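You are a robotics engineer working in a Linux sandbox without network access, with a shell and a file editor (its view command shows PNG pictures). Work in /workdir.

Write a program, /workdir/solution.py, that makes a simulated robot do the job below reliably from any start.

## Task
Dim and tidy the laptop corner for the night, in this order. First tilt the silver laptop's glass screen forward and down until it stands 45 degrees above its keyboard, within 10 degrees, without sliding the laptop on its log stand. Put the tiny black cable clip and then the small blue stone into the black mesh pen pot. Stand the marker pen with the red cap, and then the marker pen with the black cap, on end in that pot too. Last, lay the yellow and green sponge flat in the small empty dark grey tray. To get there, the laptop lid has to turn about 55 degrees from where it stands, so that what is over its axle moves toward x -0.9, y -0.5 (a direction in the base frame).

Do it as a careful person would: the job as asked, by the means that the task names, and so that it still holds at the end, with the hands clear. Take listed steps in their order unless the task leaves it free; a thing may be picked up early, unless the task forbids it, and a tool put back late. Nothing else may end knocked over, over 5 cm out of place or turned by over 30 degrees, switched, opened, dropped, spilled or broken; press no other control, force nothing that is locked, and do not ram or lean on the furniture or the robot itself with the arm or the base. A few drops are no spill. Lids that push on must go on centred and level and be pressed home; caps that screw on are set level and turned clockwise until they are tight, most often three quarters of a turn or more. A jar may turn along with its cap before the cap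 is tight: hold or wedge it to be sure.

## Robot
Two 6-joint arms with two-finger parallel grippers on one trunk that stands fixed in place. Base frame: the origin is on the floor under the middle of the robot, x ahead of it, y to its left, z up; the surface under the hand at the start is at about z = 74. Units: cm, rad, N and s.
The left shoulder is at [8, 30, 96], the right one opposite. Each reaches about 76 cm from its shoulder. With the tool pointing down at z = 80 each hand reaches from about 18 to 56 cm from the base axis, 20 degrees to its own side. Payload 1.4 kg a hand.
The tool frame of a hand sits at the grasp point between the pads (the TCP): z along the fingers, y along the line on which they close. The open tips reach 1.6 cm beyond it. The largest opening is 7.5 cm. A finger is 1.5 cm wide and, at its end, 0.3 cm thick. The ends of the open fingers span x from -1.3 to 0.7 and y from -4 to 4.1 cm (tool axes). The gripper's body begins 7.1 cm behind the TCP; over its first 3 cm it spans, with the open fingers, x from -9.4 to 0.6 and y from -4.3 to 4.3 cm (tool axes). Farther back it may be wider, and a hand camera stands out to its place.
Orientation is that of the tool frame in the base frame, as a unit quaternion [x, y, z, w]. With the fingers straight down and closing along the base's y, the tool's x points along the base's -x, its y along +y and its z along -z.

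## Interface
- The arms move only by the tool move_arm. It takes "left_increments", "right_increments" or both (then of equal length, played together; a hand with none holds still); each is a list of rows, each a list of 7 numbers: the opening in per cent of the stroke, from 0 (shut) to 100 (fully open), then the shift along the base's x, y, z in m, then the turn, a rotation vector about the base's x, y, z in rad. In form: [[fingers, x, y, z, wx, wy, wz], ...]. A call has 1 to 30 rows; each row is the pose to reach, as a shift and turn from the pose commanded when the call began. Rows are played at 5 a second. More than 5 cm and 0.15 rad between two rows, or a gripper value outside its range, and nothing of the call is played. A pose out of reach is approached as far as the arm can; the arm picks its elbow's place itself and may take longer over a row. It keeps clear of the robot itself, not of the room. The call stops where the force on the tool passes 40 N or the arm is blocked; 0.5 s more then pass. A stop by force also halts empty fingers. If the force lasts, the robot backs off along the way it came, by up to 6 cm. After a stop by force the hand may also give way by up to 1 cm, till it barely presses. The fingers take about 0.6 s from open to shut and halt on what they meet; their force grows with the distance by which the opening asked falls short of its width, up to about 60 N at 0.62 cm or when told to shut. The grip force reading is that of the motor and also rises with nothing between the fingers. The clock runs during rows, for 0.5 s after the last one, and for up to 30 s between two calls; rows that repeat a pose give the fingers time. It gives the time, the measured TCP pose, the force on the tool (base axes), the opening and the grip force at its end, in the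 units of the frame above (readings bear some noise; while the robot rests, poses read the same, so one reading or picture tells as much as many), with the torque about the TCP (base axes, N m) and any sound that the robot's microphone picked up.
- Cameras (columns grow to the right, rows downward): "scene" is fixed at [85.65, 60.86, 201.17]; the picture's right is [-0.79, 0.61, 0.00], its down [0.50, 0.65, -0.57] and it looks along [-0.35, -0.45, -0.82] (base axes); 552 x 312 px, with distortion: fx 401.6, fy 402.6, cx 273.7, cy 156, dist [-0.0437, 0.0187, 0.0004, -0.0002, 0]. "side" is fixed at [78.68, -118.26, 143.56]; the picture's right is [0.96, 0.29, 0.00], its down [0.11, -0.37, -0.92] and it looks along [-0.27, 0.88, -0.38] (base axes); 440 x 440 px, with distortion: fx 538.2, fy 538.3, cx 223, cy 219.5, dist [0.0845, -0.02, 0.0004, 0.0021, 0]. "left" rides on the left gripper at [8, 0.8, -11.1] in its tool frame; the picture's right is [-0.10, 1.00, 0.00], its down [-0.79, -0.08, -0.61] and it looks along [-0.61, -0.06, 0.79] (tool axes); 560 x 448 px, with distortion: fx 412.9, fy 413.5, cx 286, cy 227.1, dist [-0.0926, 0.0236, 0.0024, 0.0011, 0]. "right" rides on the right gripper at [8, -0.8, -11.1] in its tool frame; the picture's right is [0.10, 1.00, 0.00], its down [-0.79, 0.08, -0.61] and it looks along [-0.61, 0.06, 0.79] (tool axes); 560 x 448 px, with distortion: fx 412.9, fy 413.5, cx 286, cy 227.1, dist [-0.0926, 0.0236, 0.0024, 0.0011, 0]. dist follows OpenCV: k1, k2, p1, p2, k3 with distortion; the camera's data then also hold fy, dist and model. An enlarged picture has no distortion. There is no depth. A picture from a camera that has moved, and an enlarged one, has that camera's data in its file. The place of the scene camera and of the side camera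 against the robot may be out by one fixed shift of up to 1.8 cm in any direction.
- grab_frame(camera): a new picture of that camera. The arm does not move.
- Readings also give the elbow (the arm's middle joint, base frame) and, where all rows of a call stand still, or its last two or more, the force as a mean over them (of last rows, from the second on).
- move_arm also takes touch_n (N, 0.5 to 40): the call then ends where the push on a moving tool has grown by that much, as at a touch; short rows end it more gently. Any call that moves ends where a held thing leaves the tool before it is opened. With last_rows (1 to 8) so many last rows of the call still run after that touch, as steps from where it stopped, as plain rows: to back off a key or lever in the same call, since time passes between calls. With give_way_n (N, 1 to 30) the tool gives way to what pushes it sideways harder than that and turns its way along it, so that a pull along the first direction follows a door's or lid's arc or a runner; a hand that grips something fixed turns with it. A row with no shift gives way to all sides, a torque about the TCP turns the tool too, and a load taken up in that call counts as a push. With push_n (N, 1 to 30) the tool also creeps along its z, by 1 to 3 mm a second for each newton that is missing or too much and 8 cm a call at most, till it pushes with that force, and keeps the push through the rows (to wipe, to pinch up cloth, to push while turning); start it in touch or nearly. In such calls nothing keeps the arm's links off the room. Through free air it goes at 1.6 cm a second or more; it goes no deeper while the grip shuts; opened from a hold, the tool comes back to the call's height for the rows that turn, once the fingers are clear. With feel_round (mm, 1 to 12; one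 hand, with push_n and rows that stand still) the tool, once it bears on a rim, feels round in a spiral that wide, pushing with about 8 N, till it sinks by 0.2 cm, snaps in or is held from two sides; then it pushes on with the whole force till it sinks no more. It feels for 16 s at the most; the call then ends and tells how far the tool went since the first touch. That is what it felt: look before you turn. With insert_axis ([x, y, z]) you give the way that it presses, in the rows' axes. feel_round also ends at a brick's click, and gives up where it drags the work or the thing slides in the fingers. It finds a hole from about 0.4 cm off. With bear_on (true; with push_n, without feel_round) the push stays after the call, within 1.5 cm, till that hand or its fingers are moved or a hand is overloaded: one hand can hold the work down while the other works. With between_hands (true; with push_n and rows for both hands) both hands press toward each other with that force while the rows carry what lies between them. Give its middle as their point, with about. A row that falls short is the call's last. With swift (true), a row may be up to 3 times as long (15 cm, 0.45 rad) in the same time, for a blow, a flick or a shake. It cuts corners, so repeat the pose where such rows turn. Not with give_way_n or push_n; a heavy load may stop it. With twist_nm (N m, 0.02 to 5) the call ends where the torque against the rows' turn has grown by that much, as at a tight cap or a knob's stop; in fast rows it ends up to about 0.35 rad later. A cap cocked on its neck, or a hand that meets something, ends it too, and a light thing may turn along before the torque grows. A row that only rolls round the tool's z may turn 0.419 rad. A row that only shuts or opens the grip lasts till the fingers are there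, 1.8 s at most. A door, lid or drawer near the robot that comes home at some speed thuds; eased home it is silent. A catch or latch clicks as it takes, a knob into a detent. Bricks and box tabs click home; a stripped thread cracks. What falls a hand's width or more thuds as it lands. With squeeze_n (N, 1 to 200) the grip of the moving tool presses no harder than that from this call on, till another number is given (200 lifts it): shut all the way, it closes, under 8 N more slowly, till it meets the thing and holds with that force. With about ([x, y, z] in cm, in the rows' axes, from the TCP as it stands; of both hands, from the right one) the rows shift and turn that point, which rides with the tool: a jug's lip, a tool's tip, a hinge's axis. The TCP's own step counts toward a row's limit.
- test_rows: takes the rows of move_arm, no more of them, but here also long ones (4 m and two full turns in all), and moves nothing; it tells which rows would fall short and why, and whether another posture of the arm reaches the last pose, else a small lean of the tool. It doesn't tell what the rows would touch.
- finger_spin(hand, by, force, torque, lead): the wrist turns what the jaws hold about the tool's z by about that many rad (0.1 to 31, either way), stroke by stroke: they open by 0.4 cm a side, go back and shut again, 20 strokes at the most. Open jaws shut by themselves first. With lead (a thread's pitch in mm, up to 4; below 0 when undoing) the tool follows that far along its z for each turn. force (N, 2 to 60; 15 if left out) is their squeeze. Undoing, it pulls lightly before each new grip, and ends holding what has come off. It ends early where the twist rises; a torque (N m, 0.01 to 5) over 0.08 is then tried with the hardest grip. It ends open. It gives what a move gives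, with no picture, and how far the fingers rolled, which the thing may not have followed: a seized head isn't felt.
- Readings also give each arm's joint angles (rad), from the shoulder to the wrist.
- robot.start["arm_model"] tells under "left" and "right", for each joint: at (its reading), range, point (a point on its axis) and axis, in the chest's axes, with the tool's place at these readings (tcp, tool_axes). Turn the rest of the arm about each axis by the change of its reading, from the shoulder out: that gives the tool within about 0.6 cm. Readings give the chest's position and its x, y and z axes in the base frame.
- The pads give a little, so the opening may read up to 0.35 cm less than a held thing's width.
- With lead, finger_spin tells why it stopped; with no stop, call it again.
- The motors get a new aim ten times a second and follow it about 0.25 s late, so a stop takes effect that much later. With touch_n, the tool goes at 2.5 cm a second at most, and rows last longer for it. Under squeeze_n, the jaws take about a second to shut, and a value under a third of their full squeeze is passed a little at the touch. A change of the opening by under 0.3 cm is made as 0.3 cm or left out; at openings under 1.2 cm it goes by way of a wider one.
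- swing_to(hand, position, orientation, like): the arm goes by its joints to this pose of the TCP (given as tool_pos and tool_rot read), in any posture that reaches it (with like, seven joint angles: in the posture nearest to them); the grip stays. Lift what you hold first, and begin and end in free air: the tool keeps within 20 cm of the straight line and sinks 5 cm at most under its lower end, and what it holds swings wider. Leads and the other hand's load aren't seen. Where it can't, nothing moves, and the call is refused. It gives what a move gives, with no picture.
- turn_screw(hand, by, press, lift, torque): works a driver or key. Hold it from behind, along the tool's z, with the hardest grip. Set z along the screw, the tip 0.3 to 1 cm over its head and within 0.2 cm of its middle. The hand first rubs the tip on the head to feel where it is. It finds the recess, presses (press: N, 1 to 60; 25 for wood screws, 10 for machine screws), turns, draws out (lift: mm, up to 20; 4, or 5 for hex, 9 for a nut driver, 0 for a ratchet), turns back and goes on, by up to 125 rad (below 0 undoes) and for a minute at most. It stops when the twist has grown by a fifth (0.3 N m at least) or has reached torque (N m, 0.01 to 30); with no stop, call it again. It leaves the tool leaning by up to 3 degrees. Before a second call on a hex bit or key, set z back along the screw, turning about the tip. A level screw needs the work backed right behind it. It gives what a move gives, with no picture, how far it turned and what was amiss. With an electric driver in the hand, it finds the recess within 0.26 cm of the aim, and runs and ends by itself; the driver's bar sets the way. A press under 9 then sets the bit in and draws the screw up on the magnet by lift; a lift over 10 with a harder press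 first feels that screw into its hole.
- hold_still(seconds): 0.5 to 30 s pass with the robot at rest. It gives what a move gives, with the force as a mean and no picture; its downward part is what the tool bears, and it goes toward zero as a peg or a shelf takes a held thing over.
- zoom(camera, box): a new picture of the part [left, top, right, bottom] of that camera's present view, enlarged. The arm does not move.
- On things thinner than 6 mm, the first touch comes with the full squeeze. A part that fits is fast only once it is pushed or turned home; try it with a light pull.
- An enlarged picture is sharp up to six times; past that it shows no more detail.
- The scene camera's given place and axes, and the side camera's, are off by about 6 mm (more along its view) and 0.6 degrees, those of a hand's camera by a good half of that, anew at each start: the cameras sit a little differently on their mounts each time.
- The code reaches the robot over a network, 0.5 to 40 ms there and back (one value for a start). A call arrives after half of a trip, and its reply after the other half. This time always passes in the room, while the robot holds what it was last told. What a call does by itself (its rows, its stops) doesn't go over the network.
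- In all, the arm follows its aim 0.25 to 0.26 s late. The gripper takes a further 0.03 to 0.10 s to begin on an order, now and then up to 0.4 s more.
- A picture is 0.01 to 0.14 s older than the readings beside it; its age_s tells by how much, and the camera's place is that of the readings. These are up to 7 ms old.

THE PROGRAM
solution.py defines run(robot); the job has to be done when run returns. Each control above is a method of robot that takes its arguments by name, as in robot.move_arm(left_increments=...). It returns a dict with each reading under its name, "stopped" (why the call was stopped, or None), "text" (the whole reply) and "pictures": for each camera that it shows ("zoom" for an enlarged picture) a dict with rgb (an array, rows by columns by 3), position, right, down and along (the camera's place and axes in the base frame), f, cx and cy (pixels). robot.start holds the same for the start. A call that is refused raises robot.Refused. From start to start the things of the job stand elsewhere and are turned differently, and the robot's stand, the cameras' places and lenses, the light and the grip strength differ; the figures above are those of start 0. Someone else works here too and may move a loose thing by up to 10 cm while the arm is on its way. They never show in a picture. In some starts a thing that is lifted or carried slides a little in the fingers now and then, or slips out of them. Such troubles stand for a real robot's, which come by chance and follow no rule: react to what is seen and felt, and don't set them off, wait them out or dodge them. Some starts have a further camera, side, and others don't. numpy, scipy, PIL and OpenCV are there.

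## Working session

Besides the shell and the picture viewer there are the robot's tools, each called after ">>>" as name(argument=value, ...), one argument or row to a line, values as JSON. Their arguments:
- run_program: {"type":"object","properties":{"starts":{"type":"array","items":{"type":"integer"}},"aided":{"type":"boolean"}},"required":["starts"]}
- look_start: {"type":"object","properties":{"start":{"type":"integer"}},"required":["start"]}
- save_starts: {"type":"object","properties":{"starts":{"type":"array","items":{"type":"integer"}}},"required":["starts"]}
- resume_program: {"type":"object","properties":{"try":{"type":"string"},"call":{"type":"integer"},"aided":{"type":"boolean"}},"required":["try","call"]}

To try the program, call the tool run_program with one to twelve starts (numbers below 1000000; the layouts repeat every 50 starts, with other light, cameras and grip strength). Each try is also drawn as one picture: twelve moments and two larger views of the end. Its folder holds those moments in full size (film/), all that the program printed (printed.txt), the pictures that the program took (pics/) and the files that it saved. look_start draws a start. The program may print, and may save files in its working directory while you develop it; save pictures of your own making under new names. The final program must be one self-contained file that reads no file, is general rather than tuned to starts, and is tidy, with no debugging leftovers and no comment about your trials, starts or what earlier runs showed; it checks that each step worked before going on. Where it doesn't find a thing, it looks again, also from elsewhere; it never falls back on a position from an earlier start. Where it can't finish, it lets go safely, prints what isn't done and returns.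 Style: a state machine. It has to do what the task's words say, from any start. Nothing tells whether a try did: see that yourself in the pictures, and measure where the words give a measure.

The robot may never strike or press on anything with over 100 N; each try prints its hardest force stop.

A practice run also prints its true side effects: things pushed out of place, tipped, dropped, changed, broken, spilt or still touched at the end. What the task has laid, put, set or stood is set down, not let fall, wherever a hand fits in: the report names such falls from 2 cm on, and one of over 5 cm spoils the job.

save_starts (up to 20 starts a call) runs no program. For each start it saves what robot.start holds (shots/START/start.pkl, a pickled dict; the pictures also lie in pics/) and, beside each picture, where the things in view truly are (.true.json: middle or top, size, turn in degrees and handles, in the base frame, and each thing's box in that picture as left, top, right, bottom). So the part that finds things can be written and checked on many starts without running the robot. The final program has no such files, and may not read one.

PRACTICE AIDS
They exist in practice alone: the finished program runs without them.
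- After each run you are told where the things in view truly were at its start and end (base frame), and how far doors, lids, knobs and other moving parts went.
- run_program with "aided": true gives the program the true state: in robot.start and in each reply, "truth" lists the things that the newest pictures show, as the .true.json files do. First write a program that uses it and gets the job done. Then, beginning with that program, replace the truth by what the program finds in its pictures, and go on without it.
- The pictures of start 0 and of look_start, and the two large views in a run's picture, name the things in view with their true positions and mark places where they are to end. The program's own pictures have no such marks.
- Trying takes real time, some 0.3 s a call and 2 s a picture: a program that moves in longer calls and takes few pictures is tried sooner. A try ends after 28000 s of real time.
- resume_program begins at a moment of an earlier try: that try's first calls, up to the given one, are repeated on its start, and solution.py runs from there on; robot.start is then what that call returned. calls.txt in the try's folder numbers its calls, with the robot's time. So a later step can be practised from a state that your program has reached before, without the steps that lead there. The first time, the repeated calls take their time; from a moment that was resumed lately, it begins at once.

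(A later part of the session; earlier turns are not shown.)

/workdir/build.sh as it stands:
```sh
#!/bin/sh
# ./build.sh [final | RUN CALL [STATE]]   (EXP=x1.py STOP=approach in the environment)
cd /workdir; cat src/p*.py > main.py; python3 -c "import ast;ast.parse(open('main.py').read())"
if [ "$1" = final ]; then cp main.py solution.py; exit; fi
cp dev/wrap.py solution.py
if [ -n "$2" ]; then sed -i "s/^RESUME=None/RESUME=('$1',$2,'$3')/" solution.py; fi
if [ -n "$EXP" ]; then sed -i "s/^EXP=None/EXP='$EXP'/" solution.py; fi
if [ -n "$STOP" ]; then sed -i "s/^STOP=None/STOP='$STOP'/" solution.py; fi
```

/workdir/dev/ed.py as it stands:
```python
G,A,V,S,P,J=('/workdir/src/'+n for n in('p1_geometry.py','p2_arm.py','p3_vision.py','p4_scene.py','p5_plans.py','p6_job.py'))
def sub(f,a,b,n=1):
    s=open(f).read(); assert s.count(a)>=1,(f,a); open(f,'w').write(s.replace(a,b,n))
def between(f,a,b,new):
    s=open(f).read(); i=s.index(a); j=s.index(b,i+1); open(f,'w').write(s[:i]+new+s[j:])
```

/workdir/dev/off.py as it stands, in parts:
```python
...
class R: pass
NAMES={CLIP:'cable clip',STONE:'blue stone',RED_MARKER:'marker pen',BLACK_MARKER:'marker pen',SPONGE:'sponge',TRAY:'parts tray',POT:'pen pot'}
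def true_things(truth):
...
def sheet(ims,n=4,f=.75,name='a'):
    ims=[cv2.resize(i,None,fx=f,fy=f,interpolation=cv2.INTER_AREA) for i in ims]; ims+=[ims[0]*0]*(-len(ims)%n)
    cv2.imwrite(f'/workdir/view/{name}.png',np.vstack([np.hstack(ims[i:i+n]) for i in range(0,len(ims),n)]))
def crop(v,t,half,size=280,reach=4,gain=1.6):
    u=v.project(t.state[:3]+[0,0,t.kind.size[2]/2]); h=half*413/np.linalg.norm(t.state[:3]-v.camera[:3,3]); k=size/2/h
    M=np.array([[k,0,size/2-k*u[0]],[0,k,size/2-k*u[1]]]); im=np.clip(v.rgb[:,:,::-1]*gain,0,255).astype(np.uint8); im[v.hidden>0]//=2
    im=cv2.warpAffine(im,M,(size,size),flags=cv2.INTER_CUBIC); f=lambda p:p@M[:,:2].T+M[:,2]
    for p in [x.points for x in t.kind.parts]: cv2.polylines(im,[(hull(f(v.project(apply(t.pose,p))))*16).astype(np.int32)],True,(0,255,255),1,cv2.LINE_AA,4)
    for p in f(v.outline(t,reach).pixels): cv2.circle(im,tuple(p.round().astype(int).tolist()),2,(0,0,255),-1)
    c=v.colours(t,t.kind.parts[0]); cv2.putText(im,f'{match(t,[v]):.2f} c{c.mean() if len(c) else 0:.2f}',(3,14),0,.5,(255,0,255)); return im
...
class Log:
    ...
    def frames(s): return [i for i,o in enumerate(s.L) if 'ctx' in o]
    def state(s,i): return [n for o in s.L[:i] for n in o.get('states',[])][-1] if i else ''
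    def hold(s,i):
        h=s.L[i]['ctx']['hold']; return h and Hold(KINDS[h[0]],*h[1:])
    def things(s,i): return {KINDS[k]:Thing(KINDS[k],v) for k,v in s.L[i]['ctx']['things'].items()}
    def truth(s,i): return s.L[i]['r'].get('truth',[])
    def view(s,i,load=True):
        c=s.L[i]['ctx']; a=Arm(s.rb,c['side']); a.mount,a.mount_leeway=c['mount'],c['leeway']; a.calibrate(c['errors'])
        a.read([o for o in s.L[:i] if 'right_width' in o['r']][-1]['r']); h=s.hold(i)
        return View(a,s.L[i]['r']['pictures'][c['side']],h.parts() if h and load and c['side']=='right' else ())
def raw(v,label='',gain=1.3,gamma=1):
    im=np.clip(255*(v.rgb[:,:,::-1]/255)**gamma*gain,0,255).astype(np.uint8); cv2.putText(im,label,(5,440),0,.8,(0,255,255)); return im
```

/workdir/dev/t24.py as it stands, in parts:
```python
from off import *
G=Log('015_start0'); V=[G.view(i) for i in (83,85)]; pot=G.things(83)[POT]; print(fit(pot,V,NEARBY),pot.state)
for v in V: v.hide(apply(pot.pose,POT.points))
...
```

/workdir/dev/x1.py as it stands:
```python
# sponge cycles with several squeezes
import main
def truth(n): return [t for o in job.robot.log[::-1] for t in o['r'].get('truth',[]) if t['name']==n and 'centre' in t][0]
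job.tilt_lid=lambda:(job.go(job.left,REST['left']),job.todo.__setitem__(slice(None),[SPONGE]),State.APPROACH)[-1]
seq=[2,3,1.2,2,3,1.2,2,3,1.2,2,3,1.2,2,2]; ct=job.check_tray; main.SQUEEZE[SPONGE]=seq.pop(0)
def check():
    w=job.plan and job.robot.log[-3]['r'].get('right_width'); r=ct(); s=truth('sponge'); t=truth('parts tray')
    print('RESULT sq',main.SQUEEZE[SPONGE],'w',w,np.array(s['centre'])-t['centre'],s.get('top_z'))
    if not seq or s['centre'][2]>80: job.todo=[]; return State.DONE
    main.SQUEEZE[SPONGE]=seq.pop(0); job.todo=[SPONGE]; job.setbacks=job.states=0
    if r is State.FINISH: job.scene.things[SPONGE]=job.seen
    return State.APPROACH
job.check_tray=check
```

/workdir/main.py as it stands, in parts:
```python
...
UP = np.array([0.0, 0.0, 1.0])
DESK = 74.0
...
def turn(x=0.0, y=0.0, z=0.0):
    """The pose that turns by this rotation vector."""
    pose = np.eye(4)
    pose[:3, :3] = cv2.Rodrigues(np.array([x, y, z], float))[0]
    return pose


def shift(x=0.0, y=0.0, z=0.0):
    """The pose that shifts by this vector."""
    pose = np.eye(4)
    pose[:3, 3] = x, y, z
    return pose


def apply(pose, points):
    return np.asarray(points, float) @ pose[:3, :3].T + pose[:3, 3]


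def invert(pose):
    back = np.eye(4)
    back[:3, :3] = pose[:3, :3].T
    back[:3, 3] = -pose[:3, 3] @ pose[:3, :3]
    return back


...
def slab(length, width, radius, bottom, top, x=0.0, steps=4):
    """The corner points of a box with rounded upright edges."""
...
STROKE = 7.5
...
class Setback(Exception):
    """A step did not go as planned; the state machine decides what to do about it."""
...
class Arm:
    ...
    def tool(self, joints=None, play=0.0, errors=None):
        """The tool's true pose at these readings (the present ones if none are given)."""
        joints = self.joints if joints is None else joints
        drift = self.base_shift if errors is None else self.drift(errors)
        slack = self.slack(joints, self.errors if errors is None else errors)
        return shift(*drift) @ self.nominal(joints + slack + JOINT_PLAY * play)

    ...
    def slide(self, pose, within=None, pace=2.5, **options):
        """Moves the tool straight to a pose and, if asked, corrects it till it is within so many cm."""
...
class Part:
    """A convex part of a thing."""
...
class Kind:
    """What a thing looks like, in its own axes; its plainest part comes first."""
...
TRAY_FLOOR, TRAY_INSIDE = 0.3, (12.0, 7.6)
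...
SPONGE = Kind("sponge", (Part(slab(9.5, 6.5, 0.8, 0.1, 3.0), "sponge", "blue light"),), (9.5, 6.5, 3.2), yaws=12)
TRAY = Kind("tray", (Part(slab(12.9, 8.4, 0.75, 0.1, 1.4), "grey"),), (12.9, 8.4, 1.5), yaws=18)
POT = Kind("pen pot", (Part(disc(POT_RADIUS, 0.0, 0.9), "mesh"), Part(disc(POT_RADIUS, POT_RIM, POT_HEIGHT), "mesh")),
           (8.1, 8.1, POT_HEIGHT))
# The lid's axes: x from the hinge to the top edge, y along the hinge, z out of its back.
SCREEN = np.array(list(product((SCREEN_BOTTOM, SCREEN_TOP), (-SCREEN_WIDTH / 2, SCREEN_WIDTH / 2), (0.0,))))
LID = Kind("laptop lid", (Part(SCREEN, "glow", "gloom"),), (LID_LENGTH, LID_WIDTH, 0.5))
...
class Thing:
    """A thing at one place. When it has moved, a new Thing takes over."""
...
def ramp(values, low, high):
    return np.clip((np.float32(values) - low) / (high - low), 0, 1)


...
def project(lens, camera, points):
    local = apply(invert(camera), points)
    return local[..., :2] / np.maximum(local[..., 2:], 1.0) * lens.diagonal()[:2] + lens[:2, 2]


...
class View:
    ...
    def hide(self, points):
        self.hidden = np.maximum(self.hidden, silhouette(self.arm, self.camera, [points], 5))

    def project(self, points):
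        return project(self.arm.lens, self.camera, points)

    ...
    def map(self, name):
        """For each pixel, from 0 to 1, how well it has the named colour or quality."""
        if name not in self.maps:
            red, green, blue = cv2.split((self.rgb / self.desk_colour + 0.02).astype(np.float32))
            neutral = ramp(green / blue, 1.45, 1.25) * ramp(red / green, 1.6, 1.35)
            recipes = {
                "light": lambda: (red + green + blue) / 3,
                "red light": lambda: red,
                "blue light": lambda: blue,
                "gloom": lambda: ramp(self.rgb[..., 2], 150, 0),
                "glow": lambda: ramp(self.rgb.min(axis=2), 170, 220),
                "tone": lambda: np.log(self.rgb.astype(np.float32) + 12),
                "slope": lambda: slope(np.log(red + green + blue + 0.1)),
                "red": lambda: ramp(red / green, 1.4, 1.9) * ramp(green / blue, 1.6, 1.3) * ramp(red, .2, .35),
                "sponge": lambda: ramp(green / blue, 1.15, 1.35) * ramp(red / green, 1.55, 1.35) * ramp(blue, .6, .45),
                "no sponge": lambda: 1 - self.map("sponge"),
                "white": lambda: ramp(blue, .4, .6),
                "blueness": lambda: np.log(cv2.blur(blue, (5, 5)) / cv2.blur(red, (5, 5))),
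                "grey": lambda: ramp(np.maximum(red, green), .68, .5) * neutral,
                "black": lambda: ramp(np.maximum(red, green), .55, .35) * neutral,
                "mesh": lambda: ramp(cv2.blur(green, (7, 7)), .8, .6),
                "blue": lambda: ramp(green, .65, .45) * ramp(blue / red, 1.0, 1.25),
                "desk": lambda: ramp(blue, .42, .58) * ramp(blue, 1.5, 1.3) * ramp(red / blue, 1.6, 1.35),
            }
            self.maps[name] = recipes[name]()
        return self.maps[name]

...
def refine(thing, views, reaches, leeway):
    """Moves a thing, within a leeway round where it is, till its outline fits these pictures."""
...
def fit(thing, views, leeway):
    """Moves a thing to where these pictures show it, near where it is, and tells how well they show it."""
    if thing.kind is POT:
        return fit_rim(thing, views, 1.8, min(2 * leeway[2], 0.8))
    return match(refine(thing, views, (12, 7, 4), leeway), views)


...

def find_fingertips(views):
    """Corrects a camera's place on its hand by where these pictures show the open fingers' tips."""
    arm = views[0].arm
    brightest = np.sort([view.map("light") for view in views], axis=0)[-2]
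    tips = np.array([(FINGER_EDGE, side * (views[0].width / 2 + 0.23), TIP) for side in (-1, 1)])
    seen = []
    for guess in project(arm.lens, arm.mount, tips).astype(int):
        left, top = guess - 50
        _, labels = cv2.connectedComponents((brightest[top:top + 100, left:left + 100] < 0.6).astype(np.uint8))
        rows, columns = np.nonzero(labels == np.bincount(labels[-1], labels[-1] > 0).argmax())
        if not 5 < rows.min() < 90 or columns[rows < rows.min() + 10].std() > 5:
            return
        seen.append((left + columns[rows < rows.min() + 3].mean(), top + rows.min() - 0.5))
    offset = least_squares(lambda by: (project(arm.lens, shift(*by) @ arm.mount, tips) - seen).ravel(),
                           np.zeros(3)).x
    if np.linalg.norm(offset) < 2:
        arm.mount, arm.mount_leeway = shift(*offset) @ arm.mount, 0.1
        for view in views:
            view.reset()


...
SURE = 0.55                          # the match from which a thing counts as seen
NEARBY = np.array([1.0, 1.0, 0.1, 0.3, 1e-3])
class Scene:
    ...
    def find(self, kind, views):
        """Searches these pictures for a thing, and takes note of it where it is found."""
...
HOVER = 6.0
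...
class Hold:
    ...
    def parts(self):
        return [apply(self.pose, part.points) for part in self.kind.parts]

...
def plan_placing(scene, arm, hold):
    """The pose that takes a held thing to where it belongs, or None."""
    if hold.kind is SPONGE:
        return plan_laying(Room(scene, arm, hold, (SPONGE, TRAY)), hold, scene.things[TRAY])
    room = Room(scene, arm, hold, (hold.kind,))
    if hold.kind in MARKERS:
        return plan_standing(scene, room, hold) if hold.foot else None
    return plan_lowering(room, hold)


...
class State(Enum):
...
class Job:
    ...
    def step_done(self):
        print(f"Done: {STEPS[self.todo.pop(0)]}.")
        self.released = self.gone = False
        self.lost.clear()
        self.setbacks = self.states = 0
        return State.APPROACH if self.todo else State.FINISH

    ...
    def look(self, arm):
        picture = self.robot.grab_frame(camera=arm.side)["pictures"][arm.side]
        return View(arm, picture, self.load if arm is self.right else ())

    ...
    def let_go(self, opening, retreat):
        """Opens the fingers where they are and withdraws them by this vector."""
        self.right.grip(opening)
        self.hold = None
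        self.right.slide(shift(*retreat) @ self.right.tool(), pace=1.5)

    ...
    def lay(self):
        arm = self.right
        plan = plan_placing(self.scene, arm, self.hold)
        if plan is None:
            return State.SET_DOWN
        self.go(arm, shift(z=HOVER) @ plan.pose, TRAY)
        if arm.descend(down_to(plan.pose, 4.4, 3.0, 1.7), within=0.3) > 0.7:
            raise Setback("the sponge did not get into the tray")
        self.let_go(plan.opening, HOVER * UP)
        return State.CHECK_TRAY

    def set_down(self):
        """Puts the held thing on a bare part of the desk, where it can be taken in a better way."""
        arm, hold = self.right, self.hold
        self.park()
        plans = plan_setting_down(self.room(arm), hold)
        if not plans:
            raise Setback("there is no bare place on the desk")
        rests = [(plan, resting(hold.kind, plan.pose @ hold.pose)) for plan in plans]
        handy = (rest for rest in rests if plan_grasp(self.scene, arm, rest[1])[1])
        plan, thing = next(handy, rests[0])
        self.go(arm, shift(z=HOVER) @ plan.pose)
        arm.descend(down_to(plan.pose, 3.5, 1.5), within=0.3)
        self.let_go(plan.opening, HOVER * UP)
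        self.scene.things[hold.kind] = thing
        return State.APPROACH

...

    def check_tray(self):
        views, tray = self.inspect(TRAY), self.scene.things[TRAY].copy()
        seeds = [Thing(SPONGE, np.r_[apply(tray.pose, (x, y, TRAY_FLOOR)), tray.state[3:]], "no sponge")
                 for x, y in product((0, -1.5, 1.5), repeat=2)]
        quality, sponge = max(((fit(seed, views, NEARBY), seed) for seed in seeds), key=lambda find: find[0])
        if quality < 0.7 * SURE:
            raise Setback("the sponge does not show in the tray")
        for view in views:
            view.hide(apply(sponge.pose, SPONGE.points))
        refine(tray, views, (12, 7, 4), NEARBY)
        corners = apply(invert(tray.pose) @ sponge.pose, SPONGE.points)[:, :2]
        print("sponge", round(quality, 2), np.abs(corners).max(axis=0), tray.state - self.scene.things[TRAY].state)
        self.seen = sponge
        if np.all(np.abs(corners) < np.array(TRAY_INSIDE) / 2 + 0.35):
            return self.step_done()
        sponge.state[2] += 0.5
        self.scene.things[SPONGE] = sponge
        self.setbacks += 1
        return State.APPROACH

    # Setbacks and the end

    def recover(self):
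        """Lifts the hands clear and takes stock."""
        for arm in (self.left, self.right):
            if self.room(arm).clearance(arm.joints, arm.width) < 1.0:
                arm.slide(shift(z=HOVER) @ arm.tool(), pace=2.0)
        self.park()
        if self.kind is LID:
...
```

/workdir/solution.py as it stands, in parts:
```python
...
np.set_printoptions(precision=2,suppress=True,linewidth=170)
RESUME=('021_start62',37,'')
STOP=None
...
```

```bash
cd /workdir
cd dev && cat > t38.py <<'E'
from off import *
ACROSS=replace(SPONGE,parts=(replace(SPONGE.parts[0],points=apply(turn(z=np.pi/2),SPONGE.points)),))
ims=[]
for d,groups in (('017_start57',None),('015_start0',None),('019_start4',None),('017_start12',None),('020_start62',None),('021_start62',[[44],[46],[55],[57]])):
    G=Log(d)
    if groups is None:
        f=[i for i in G.frames() if G.state(i)=='check_tray']; groups=[f[k:k+2] for k in range(0,len(f),2)]
    for g in groups:
        V=[G.view(i,False) for i in g]; tray=G.things(g[0])[TRAY]
        T={t['name']:t for t in G.truth(g[0]) if 'centre' in t}
        seeds=[Thing(ACROSS,np.r_[apply(tray.pose,(x,y,TRAY_FLOOR+z)),tray.state[3]+np.pi/2,0],'no sponge') for x,y,z in product((0,-1.5,1.5),(0,-1,1),(0,2.5))]
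        q,s=max(((fit(s,V,np.array([1,1,1,.2,.3])),s) for s in seeds),key=lambda f:f[0])
        print(d,g,round(q,2),'fit',s.state-np.r_[tray.state[:3],0,0],'true',T.get('sponge',{}).get('centre'),T.get('sponge',{}).get('top_z'),T.get('parts tray',{}).get('centre'))
        ims+=[crop(v,s,9,300,gain=1.4) for v in V]
sheet(ims,n=6,f=1)
E
python3 t38.py
```

```text
017_start57 [206, 208] 0.79 fit [ 1.21  0.47  0.78  3.4  -0.18] true [52.0, -30.1, 76.6] 78.8 [51.0, -30.4, 74.8]
017_start57 [229, 231] 0.69 fit [-0.46 -0.65  0.57  3.33  0.17] true [50.9, -31.0, 76.0] 77.6 [51.2, -30.4, 74.8]
015_start0 [280, 282] 0.84 fit [-0.8  -0.14  0.52  3.22  0.05] true [54.9, -32.5, 76.0] 77.6 [55.2, -32.7, 74.8]
019_start4 [41, 43] 0.65 fit [-0.29  0.13  0.18  3.15  0.07] true [55.6, -21.7, 76.0] 77.6 [56.0, -22.0, 74.8]
017_start12 [303, 305] 0.54 fit [-0.27 -0.36  0.97  3.16 -0.15] true [54.3, -27.4, 86.2] 87.8 [59.8, -26.4, 74.8]
020_start62 [47, 49] 0.29 fit [-0.98  0.34  1.67  3.16  0.13] true [57.8, -24.3, 78.5] 82.6 [59.8, -26.4, 74.8]
021_start62 [44] 0.94 fit [-0.24  0.41  0.42  3.14  0.04] true [59.4, -26.3, 76.0] 77.6 [59.7, -26.4, 74.8]
021_start62 [46] 0.75 fit [-0.22  1.98  1.3   3.14  0.08] true [59.4, -26.2, 76.0] 77.6 [59.7, -26.4, 74.8]
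021_start62 [55] 0.72 fit [ 0.01 -0.33 -0.23  3.16 -0.06] true [59.4, -26.0, 76.0] 77.6 [59.7, -26.3, 74.8]
021_start62 [57] 0.83 fit [ 0.73 -0.18  0.46  3.15 -0.19] true [59.9, -26.0, 76.6] 78.7 [59.7, -26.3, 74.8]
```

View /workdir/view/a.png

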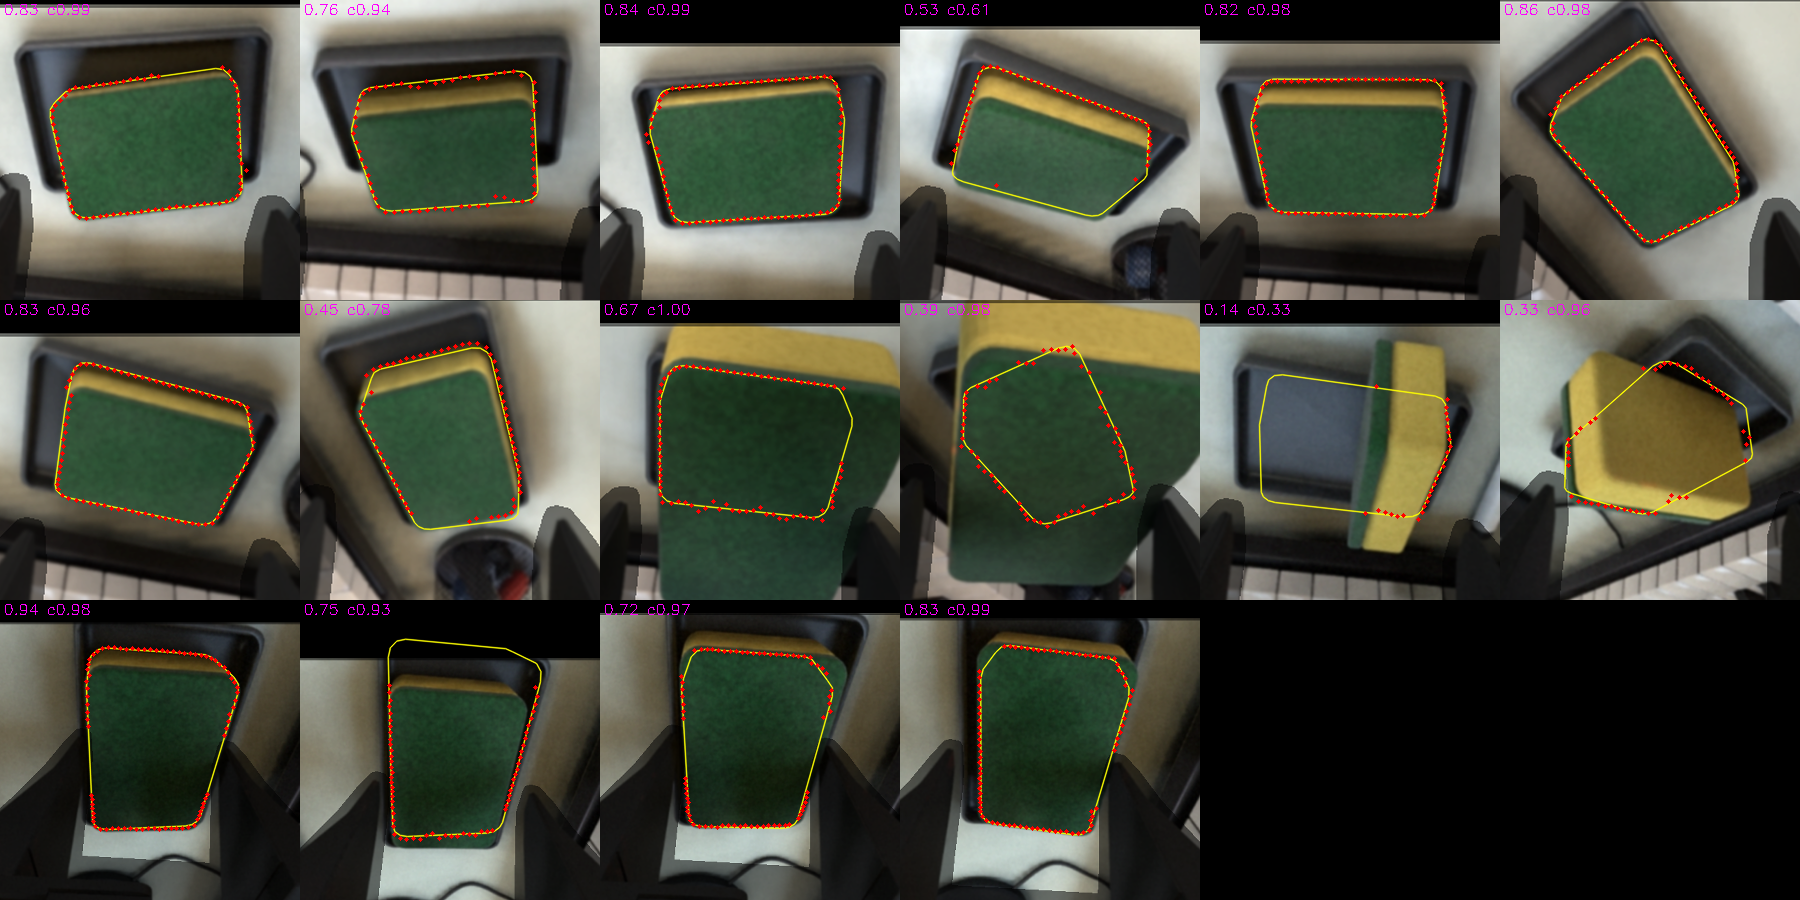

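```bash
cd /workdir/dev && cat > t39.py <<'E'
from off import *
ims=[]
for d,fr in (('017_start57',[206,208,229,231]),('015_start0',[280,282]),('019_start4',[41,43]),('021_start62',[46,57])):
    G=Log(d)
    for i in fr:
        v=G.view(i,False); tray=G.things(i)[TRAY]; u=v.project(tray.state[:3]+[0,0,1.5]).astype(int)
        r,g,b=cv2.split((v.rgb/v.desk_colour+.02).astype(np.float32))
        M=np.array([[.6,0,110-.6*u[0]],[0,.6,90-.6*u[1]]]); f=lambda m:cv2.warpAffine(m,M,(220,180))
        gr=lambda m:cv2.cvtColor((np.clip(m,0,1)*255).astype(np.uint8),cv2.COLOR_GRAY2BGR)
        ims.append(np.vstack([f(raw(v)),f(gr((g/r-.9)/.8)),f(gr((g/b-.9)/.8)),f(gr(v.map('sponge'))),f(gr(ramp(g/r,1.1,1.3)*ramp(g/b,.95,1.1)))]))
cv2.imwrite('/workdir/view/a.png',np.hstack(ims[:9]))
E
python3 t39.py
```

```text
(no output)
```

View /workdir/view/a.png

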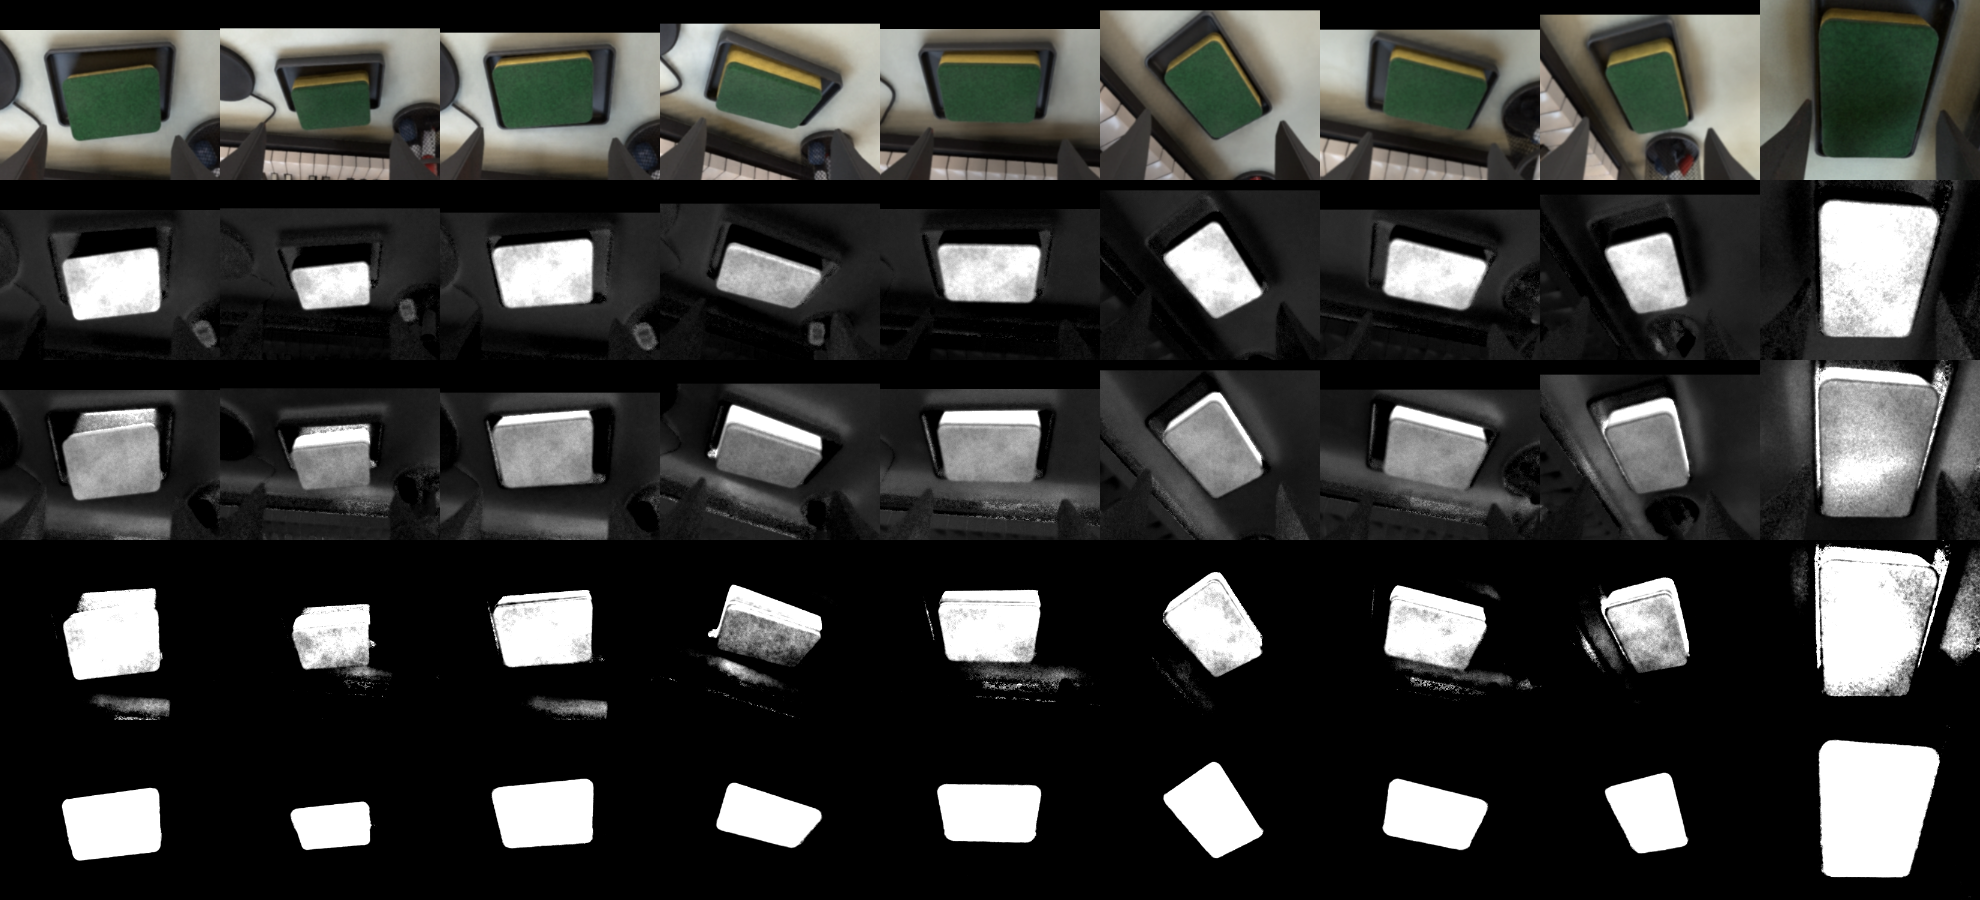

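```bash
cd /workdir && cat > /tmp/e.py <<'E'
from ed import *
sub(V,'''                "sponge": lambda: ramp(green / blue, 1.15, 1.35) * ramp(red / green, 1.55, 1.35) * ramp(blue, .6, .45),
                "no sponge": lambda: 1 - self.map("sponge"),
''','''                "green": lambda: ramp(green / red, 1.1, 1.35) * ramp(green / blue, 0.95, 1.1),
                "not green": lambda: 1 - self.map("green"),
                "yellow": lambda: ramp(green / blue, 1.25, 1.45) * ramp(red / green, 1.55, 1.35) * ramp(blue, .6, .45),
                "sponge": lambda: np.maximum(self.map("green"), self.map("yellow")),
''')
sub(V,'''TRAY = Kind(''','''# The sponge's green pad. Its x runs across the sponge, so that a side which rests on a rim is a raised x.
PAD = Kind("sponge", (Part(slab(6.5, 9.5, 0.8, 2.55, 3.1), "green", "not green"),), (6.5, 9.5, 3.2))
TRAY = Kind(''')
E
PYTHONPATH=dev python3 /tmp/e.py; ./build.sh; cd dev; sed -i "s/^ACROSS=.*/ACROSS=PAD/; s/,'no sponge')/)/" t38.py; python3 t38.py
```

```text
017_start57 [206, 208] 0.99 fit [ 1.18  0.46  0.87  3.4  -0.15] true [52.0, -30.1, 76.6] 78.8 [51.0, -30.4, 74.8]
017_start57 [229, 231] 0.86 fit [-0.1  -0.52  0.26  3.35  0.03] true [50.9, -31.0, 76.0] 77.6 [51.2, -30.4, 74.8]
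015_start0 [280, 282] 0.98 fit [-0.7  -0.08  0.48  3.21  0.04] true [54.9, -32.5, 76.0] 77.6 [55.2, -32.7, 74.8]
019_start4 [41, 43] 0.9 fit [-0.02  0.14 -0.07  3.15  0.02] true [55.6, -21.7, 76.0] 77.6 [56.0, -22.0, 74.8]
017_start12 [303, 305] 0.29 fit [-1.48 -0.43  1.02  3.16 -0.14] true [54.3, -27.4, 86.2] 87.8 [59.8, -26.4, 74.8]
020_start62 [47, 49] 0.01 fit [ 0.45 -1.69  0.45  3.26  0.2 ] true [57.8, -24.3, 78.5] 82.6 [59.8, -26.4, 74.8]
021_start62 [44] 0.95 fit [-0.18  0.26  0.4   3.14 -0.01] true [59.4, -26.3, 76.0] 77.6 [59.7, -26.4, 74.8]
021_start62 [46] 0.97 fit [-0.02  0.27  0.58  3.15 -0.03] true [59.4, -26.2, 76.0] 77.6 [59.7, -26.4, 74.8]
021_start62 [55] 0.96 fit [-0.14  0.55  0.41  3.15 -0.02] true [59.4, -26.0, 76.0] 77.6 [59.7, -26.3, 74.8]
021_start62 [57] 0.99 fit [ 0.57  0.58  1.11  3.16 -0.17] true [59.9, -26.0, 76.6] 78.7 [59.7, -26.3, 74.8]
```

View /workdir/view/a.png

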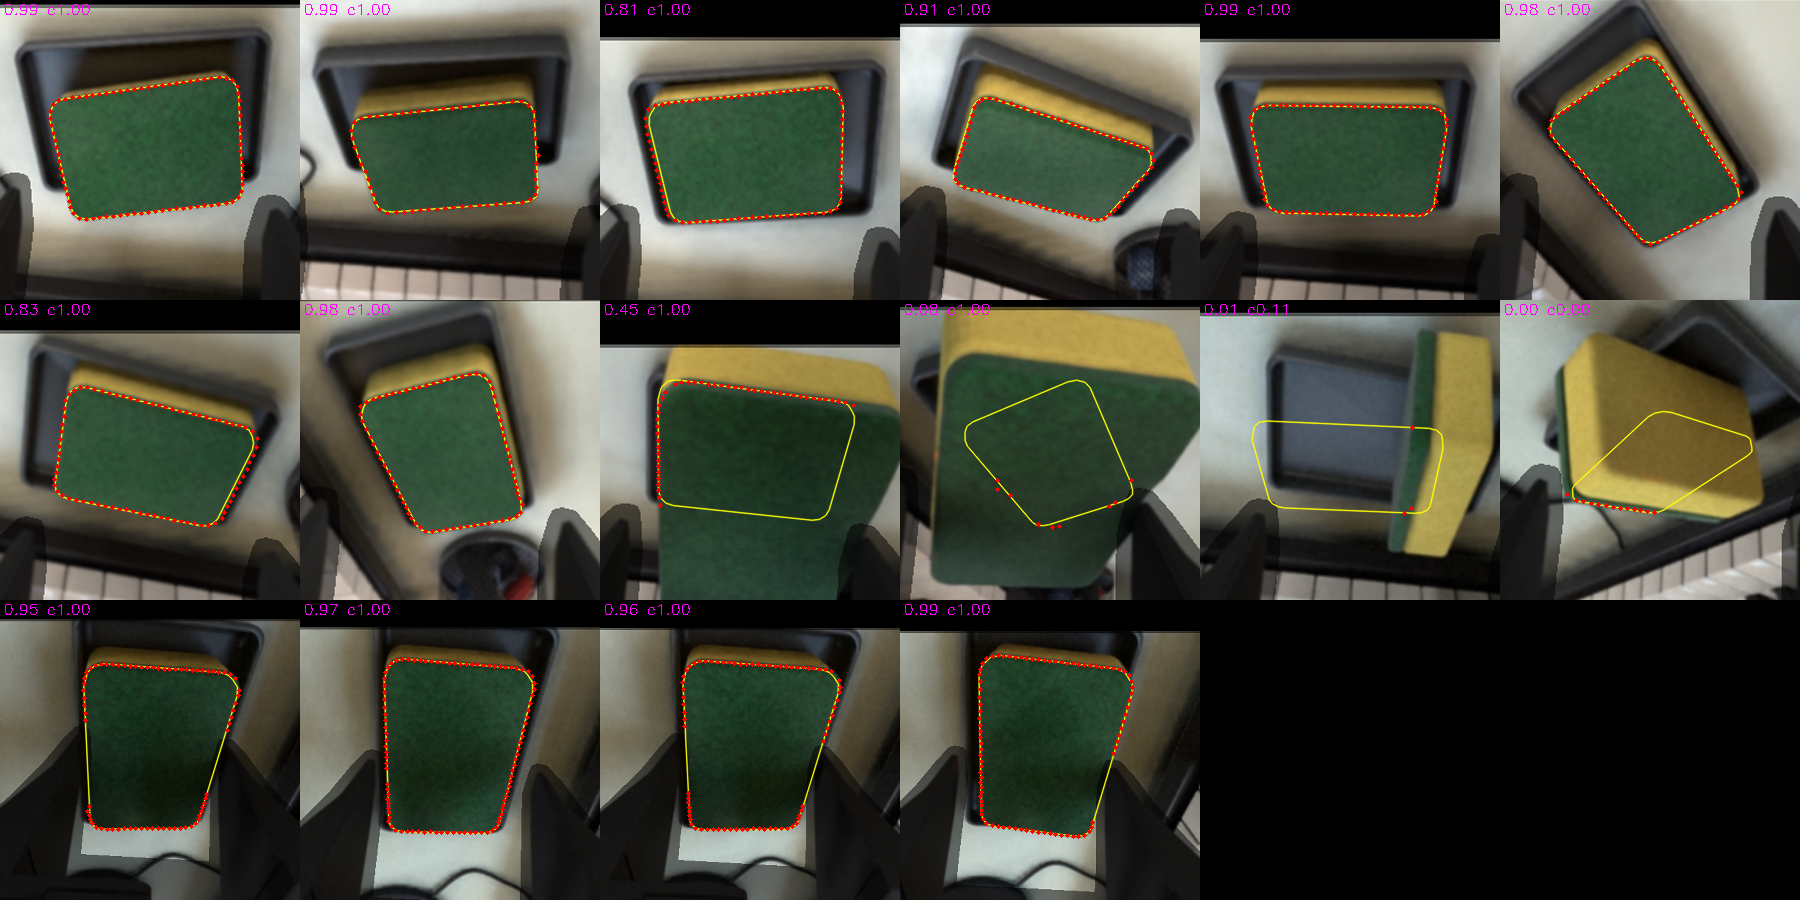

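```bash
cd /workdir && cat > /tmp/e.py <<'E'
from ed import *
sub(V,'''                "white": lambda''','''                "not sponge": lambda: 1 - self.map("sponge"),
                "white": lambda''')
between(V,"# The sponge's green pad.","TRAY = Kind(",'''# The sponge in the tray, by its green pad or else by its bulk. Here x runs across it, so a side on the rim raises x.
LAID_SPONGES = [Kind("sponge", (Part(slab(6.5, 9.5, 0.8, bottom, 3.1), colour, "not " + colour),), (6.5, 9.5, 3.2))
                for bottom, colour in ((2.55, "green"), (0.1, "sponge"))]
''')
sub(V,'''def find_fingertips(views):''','''def search_tray(views, tray):
    """The sponge in or over the tray, as one of LAID_SPONGES, or None."""
    for kind in LAID_SPONGES:
        seeds = [Thing(kind, (*apply(tray.pose, (x, y, TRAY_FLOOR + z)), tray.state[3] + np.pi / 2, 0))
                 for x, y, z in product((0, -1.5, 1.5), (0, -1, 1), (0, 2.5))]
        quality, sponge = max(((fit(seed, views, np.array([1, 1, 1, 0.2, 0.3])), seed) for seed in seeds),
                              key=lambda find: find[0])
        print("laid", round(quality, 2), sponge.state - tray.state, end=" ")
        if quality > SURE:
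            return sponge
    return None


def find_fingertips(views):''')
between(J,'''        self.let_go(plan.opening, HOVER * UP)
        return State.CHECK_TRAY''','''    def set_down(self):''','''        hold, seated = self.hold, arm.tool()
        self.let_go_of_sponge()
        sponge = search_tray([self.look(arm)], self.scene.things[TRAY])
        if sponge and sponge.state[2] > DESK + TRAY_FLOOR + 1.5:
            arm.slide(seated, pace=1.5)
            self.hold = hold
            raise Setback("the sponge hangs on a finger")
        arm.slide(shift(z=HOVER) @ seated)
        return State.CHECK_TRAY

''')
sub(J,'''    # The lid
''','''    def let_go_of_sponge(self):
        """A fingertip that rubs up the sponge's side catches in it. So the hand begins to rise, which makes
        it swerve a little, before the fingers open."""
        self.right.slide(shift(z=0.9) @ self.right.tool(), pace=0.5)
        self.let_go(STROKE, 2.8 * UP)

    # The lid
''')
sub(J,'''        self.let_go(plan.opening, HOVER * UP)
        self.scene.things[hold.kind] = thing''','''        if hold.kind is SPONGE:
            self.let_go_of_sponge()
        else:
            self.let_go(plan.opening, HOVER * UP)
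        self.scene.things[hold.kind] = thing''')
between(J,'''        seeds = [Thing(SPONGE, np.r_[apply(tray.pose''','''    # Setbacks and the end''','''        sponge = search_tray(views, tray)
        if sponge is None:
            raise Setback("the sponge does not show in the tray")
        bulk = apply(sponge.pose, LAID_SPONGES[-1].points)
        for view in views:
            view.hide(bulk)
        refine(tray, views, (12, 7, 4), NEARBY)
        corners = np.abs(apply(invert(tray.pose), bulk)[:, :2])
        print("sponge", corners.max(axis=0), tray.state - self.scene.things[TRAY].state)
        if abs(sponge.state[4]) < 0.1 and np.all(corners < np.array(TRAY_INSIDE) / 2 + 0.5):
            return self.step_done()
        self.scene.things[SPONGE] = Thing(SPONGE, (*sponge.state[:3], sponge.state[3] - np.pi / 2, 0), "not sponge")
        self.setbacks += 1
        return State.APPROACH

''')
E
PYTHONPATH=dev python3 /tmp/e.py; ./build.sh; cd dev; sed -i "s/^ACROSS=.*/ACROSS=LAID_SPONGES[1]/" t38.py; python3 t38.py; cat t30.py; python3 t30.py 017_start57 017_start12 015_start0 017_start4 2>&1 | tail -30
```

```text
017_start57 [206, 208] 0.94 fit [ 1.13  0.47  0.92  3.4  -0.16] true [52.0, -30.1, 76.6] 78.8 [51.0, -30.4, 74.8]
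017_start57 [229, 231] 0.91 fit [-0.43 -0.66  0.69  3.34  0.14] true [50.9, -31.0, 76.0] 77.6 [51.2, -30.4, 74.8]
015_start0 [280, 282] 0.94 fit [-0.84 -0.12  0.6   3.22  0.08] true [54.9, -32.5, 76.0] 77.6 [55.2, -32.7, 74.8]
019_start4 [41, 43] 0.73 fit [-0.27  0.11  0.15  3.15  0.11] true [55.6, -21.7, 76.0] 77.6 [56.0, -22.0, 74.8]
017_start12 [303, 305] 0.33 fit [-1.14 -0.25  2.35  3.17 -0.21] true [54.3, -27.4, 86.2] 87.8 [59.8, -26.4, 74.8]
020_start62 [47, 49] 0.28 fit [-0.67  0.11  2.32  3.14 -0.07] true [57.8, -24.3, 78.5] 82.6 [59.8, -26.4, 74.8]
021_start62 [44] 0.95 fit [-0.22  0.41  0.5   3.13  0.01] true [59.4, -26.3, 76.0] 77.6 [59.7, -26.4, 74.8]
021_start62 [46] 0.84 fit [-0.07  0.41  0.69  3.14 -0.  ] true [59.4, -26.2, 76.0] 77.6 [59.7, -26.4, 74.8]
021_start62 [55] 0.59 fit [ 0.15 -0.22  0.08  3.16 -0.13] true [59.4, -26.0, 76.0] 77.6 [59.7, -26.3, 74.8]
021_start62 [57] 0.66 fit [ 0.59 -0.21  0.32  3.15 -0.18] true [59.9, -26.0, 76.6] 78.7 [59.7, -26.3, 74.8]
# offline survey of many runs: per kind the error, the match of the true thing and of the best false candidate
from off import *
import main
for d in sys.argv[1:]:
    L,arms=load(d); T=true_things(L[0]['r']['truth']); S=Scene(list(arms.values())); g=views(L,arms); V=[next(g) for _ in range(8)]
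    rec={}; s0=main.search
    def s(kind,vs,most=5):
        r=s0(kind,vs,most)
        if len(vs)>1: rec[kind]=[(q,t.copy(),S.lies_free(t)) for q,t in r]
        return r
    main.search=s; S.survey(V); main.search=s0
    out=[]
    for K in DESK_KINDS:
        if K not in T: out.append('   notruth      '); continue
        e=S.things[K].distance(T[K]) if K in S.things else 99
        good=[q for q,t,f in rec[K] if t.distance(T[K])<2]; bad=[q for q,t,f in rec[K] if t.distance(T[K])>=2 and f]
        out.append(f"{NAMES[K].split()[-1][:4]} {e:.1f} {max(good,default=0):.2f}/{max(bad,default=0):.2f}"+('!' if e>.8 else ' '))
    print(d[4:].ljust(9),' '.join(out),flush=True)
start57   pot 0.2 0.96/0.16  spon 0.2 0.79/0.31  tray 0.1 0.94/0.30  pen 0.1 0.90/0.51  pen 0.2 0.79/0.55  ston 0.2 0.65/0.04  clip 0.2 0.92/0.31 
start12   pot 0.3 0.93/0.53  spon 0.2 0.98/0.37  tray 0.2 0.94/0.32  pen 0.3 0.83/0.42  pen 0.2 0.79/0.55  ston 0.2 0.96/0.34  clip 0.2 0.96/0.44 
start0    pot 0.1 0.88/0.34  spon 0.1 0.99/0.35  tray 0.0 0.90/0.26  pen 0.1 0.79/0.32  pen 0.3 0.82/0.46  ston 0.1 0.96/0.25  clip 0.2 0.91/0.34 
start4    pot 0.3 0.87/0.35  spon 0.3 0.91/0.27  tray 0.3 0.82/0.36  pen 0.3 0.86/0.43  pen 0.3 0.84/0.45  ston 0.2 0.95/0.13  clip 0.3 0.92/0.32 
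```

```bash
cd /workdir && ./build.sh
```

```text
(no output)
```

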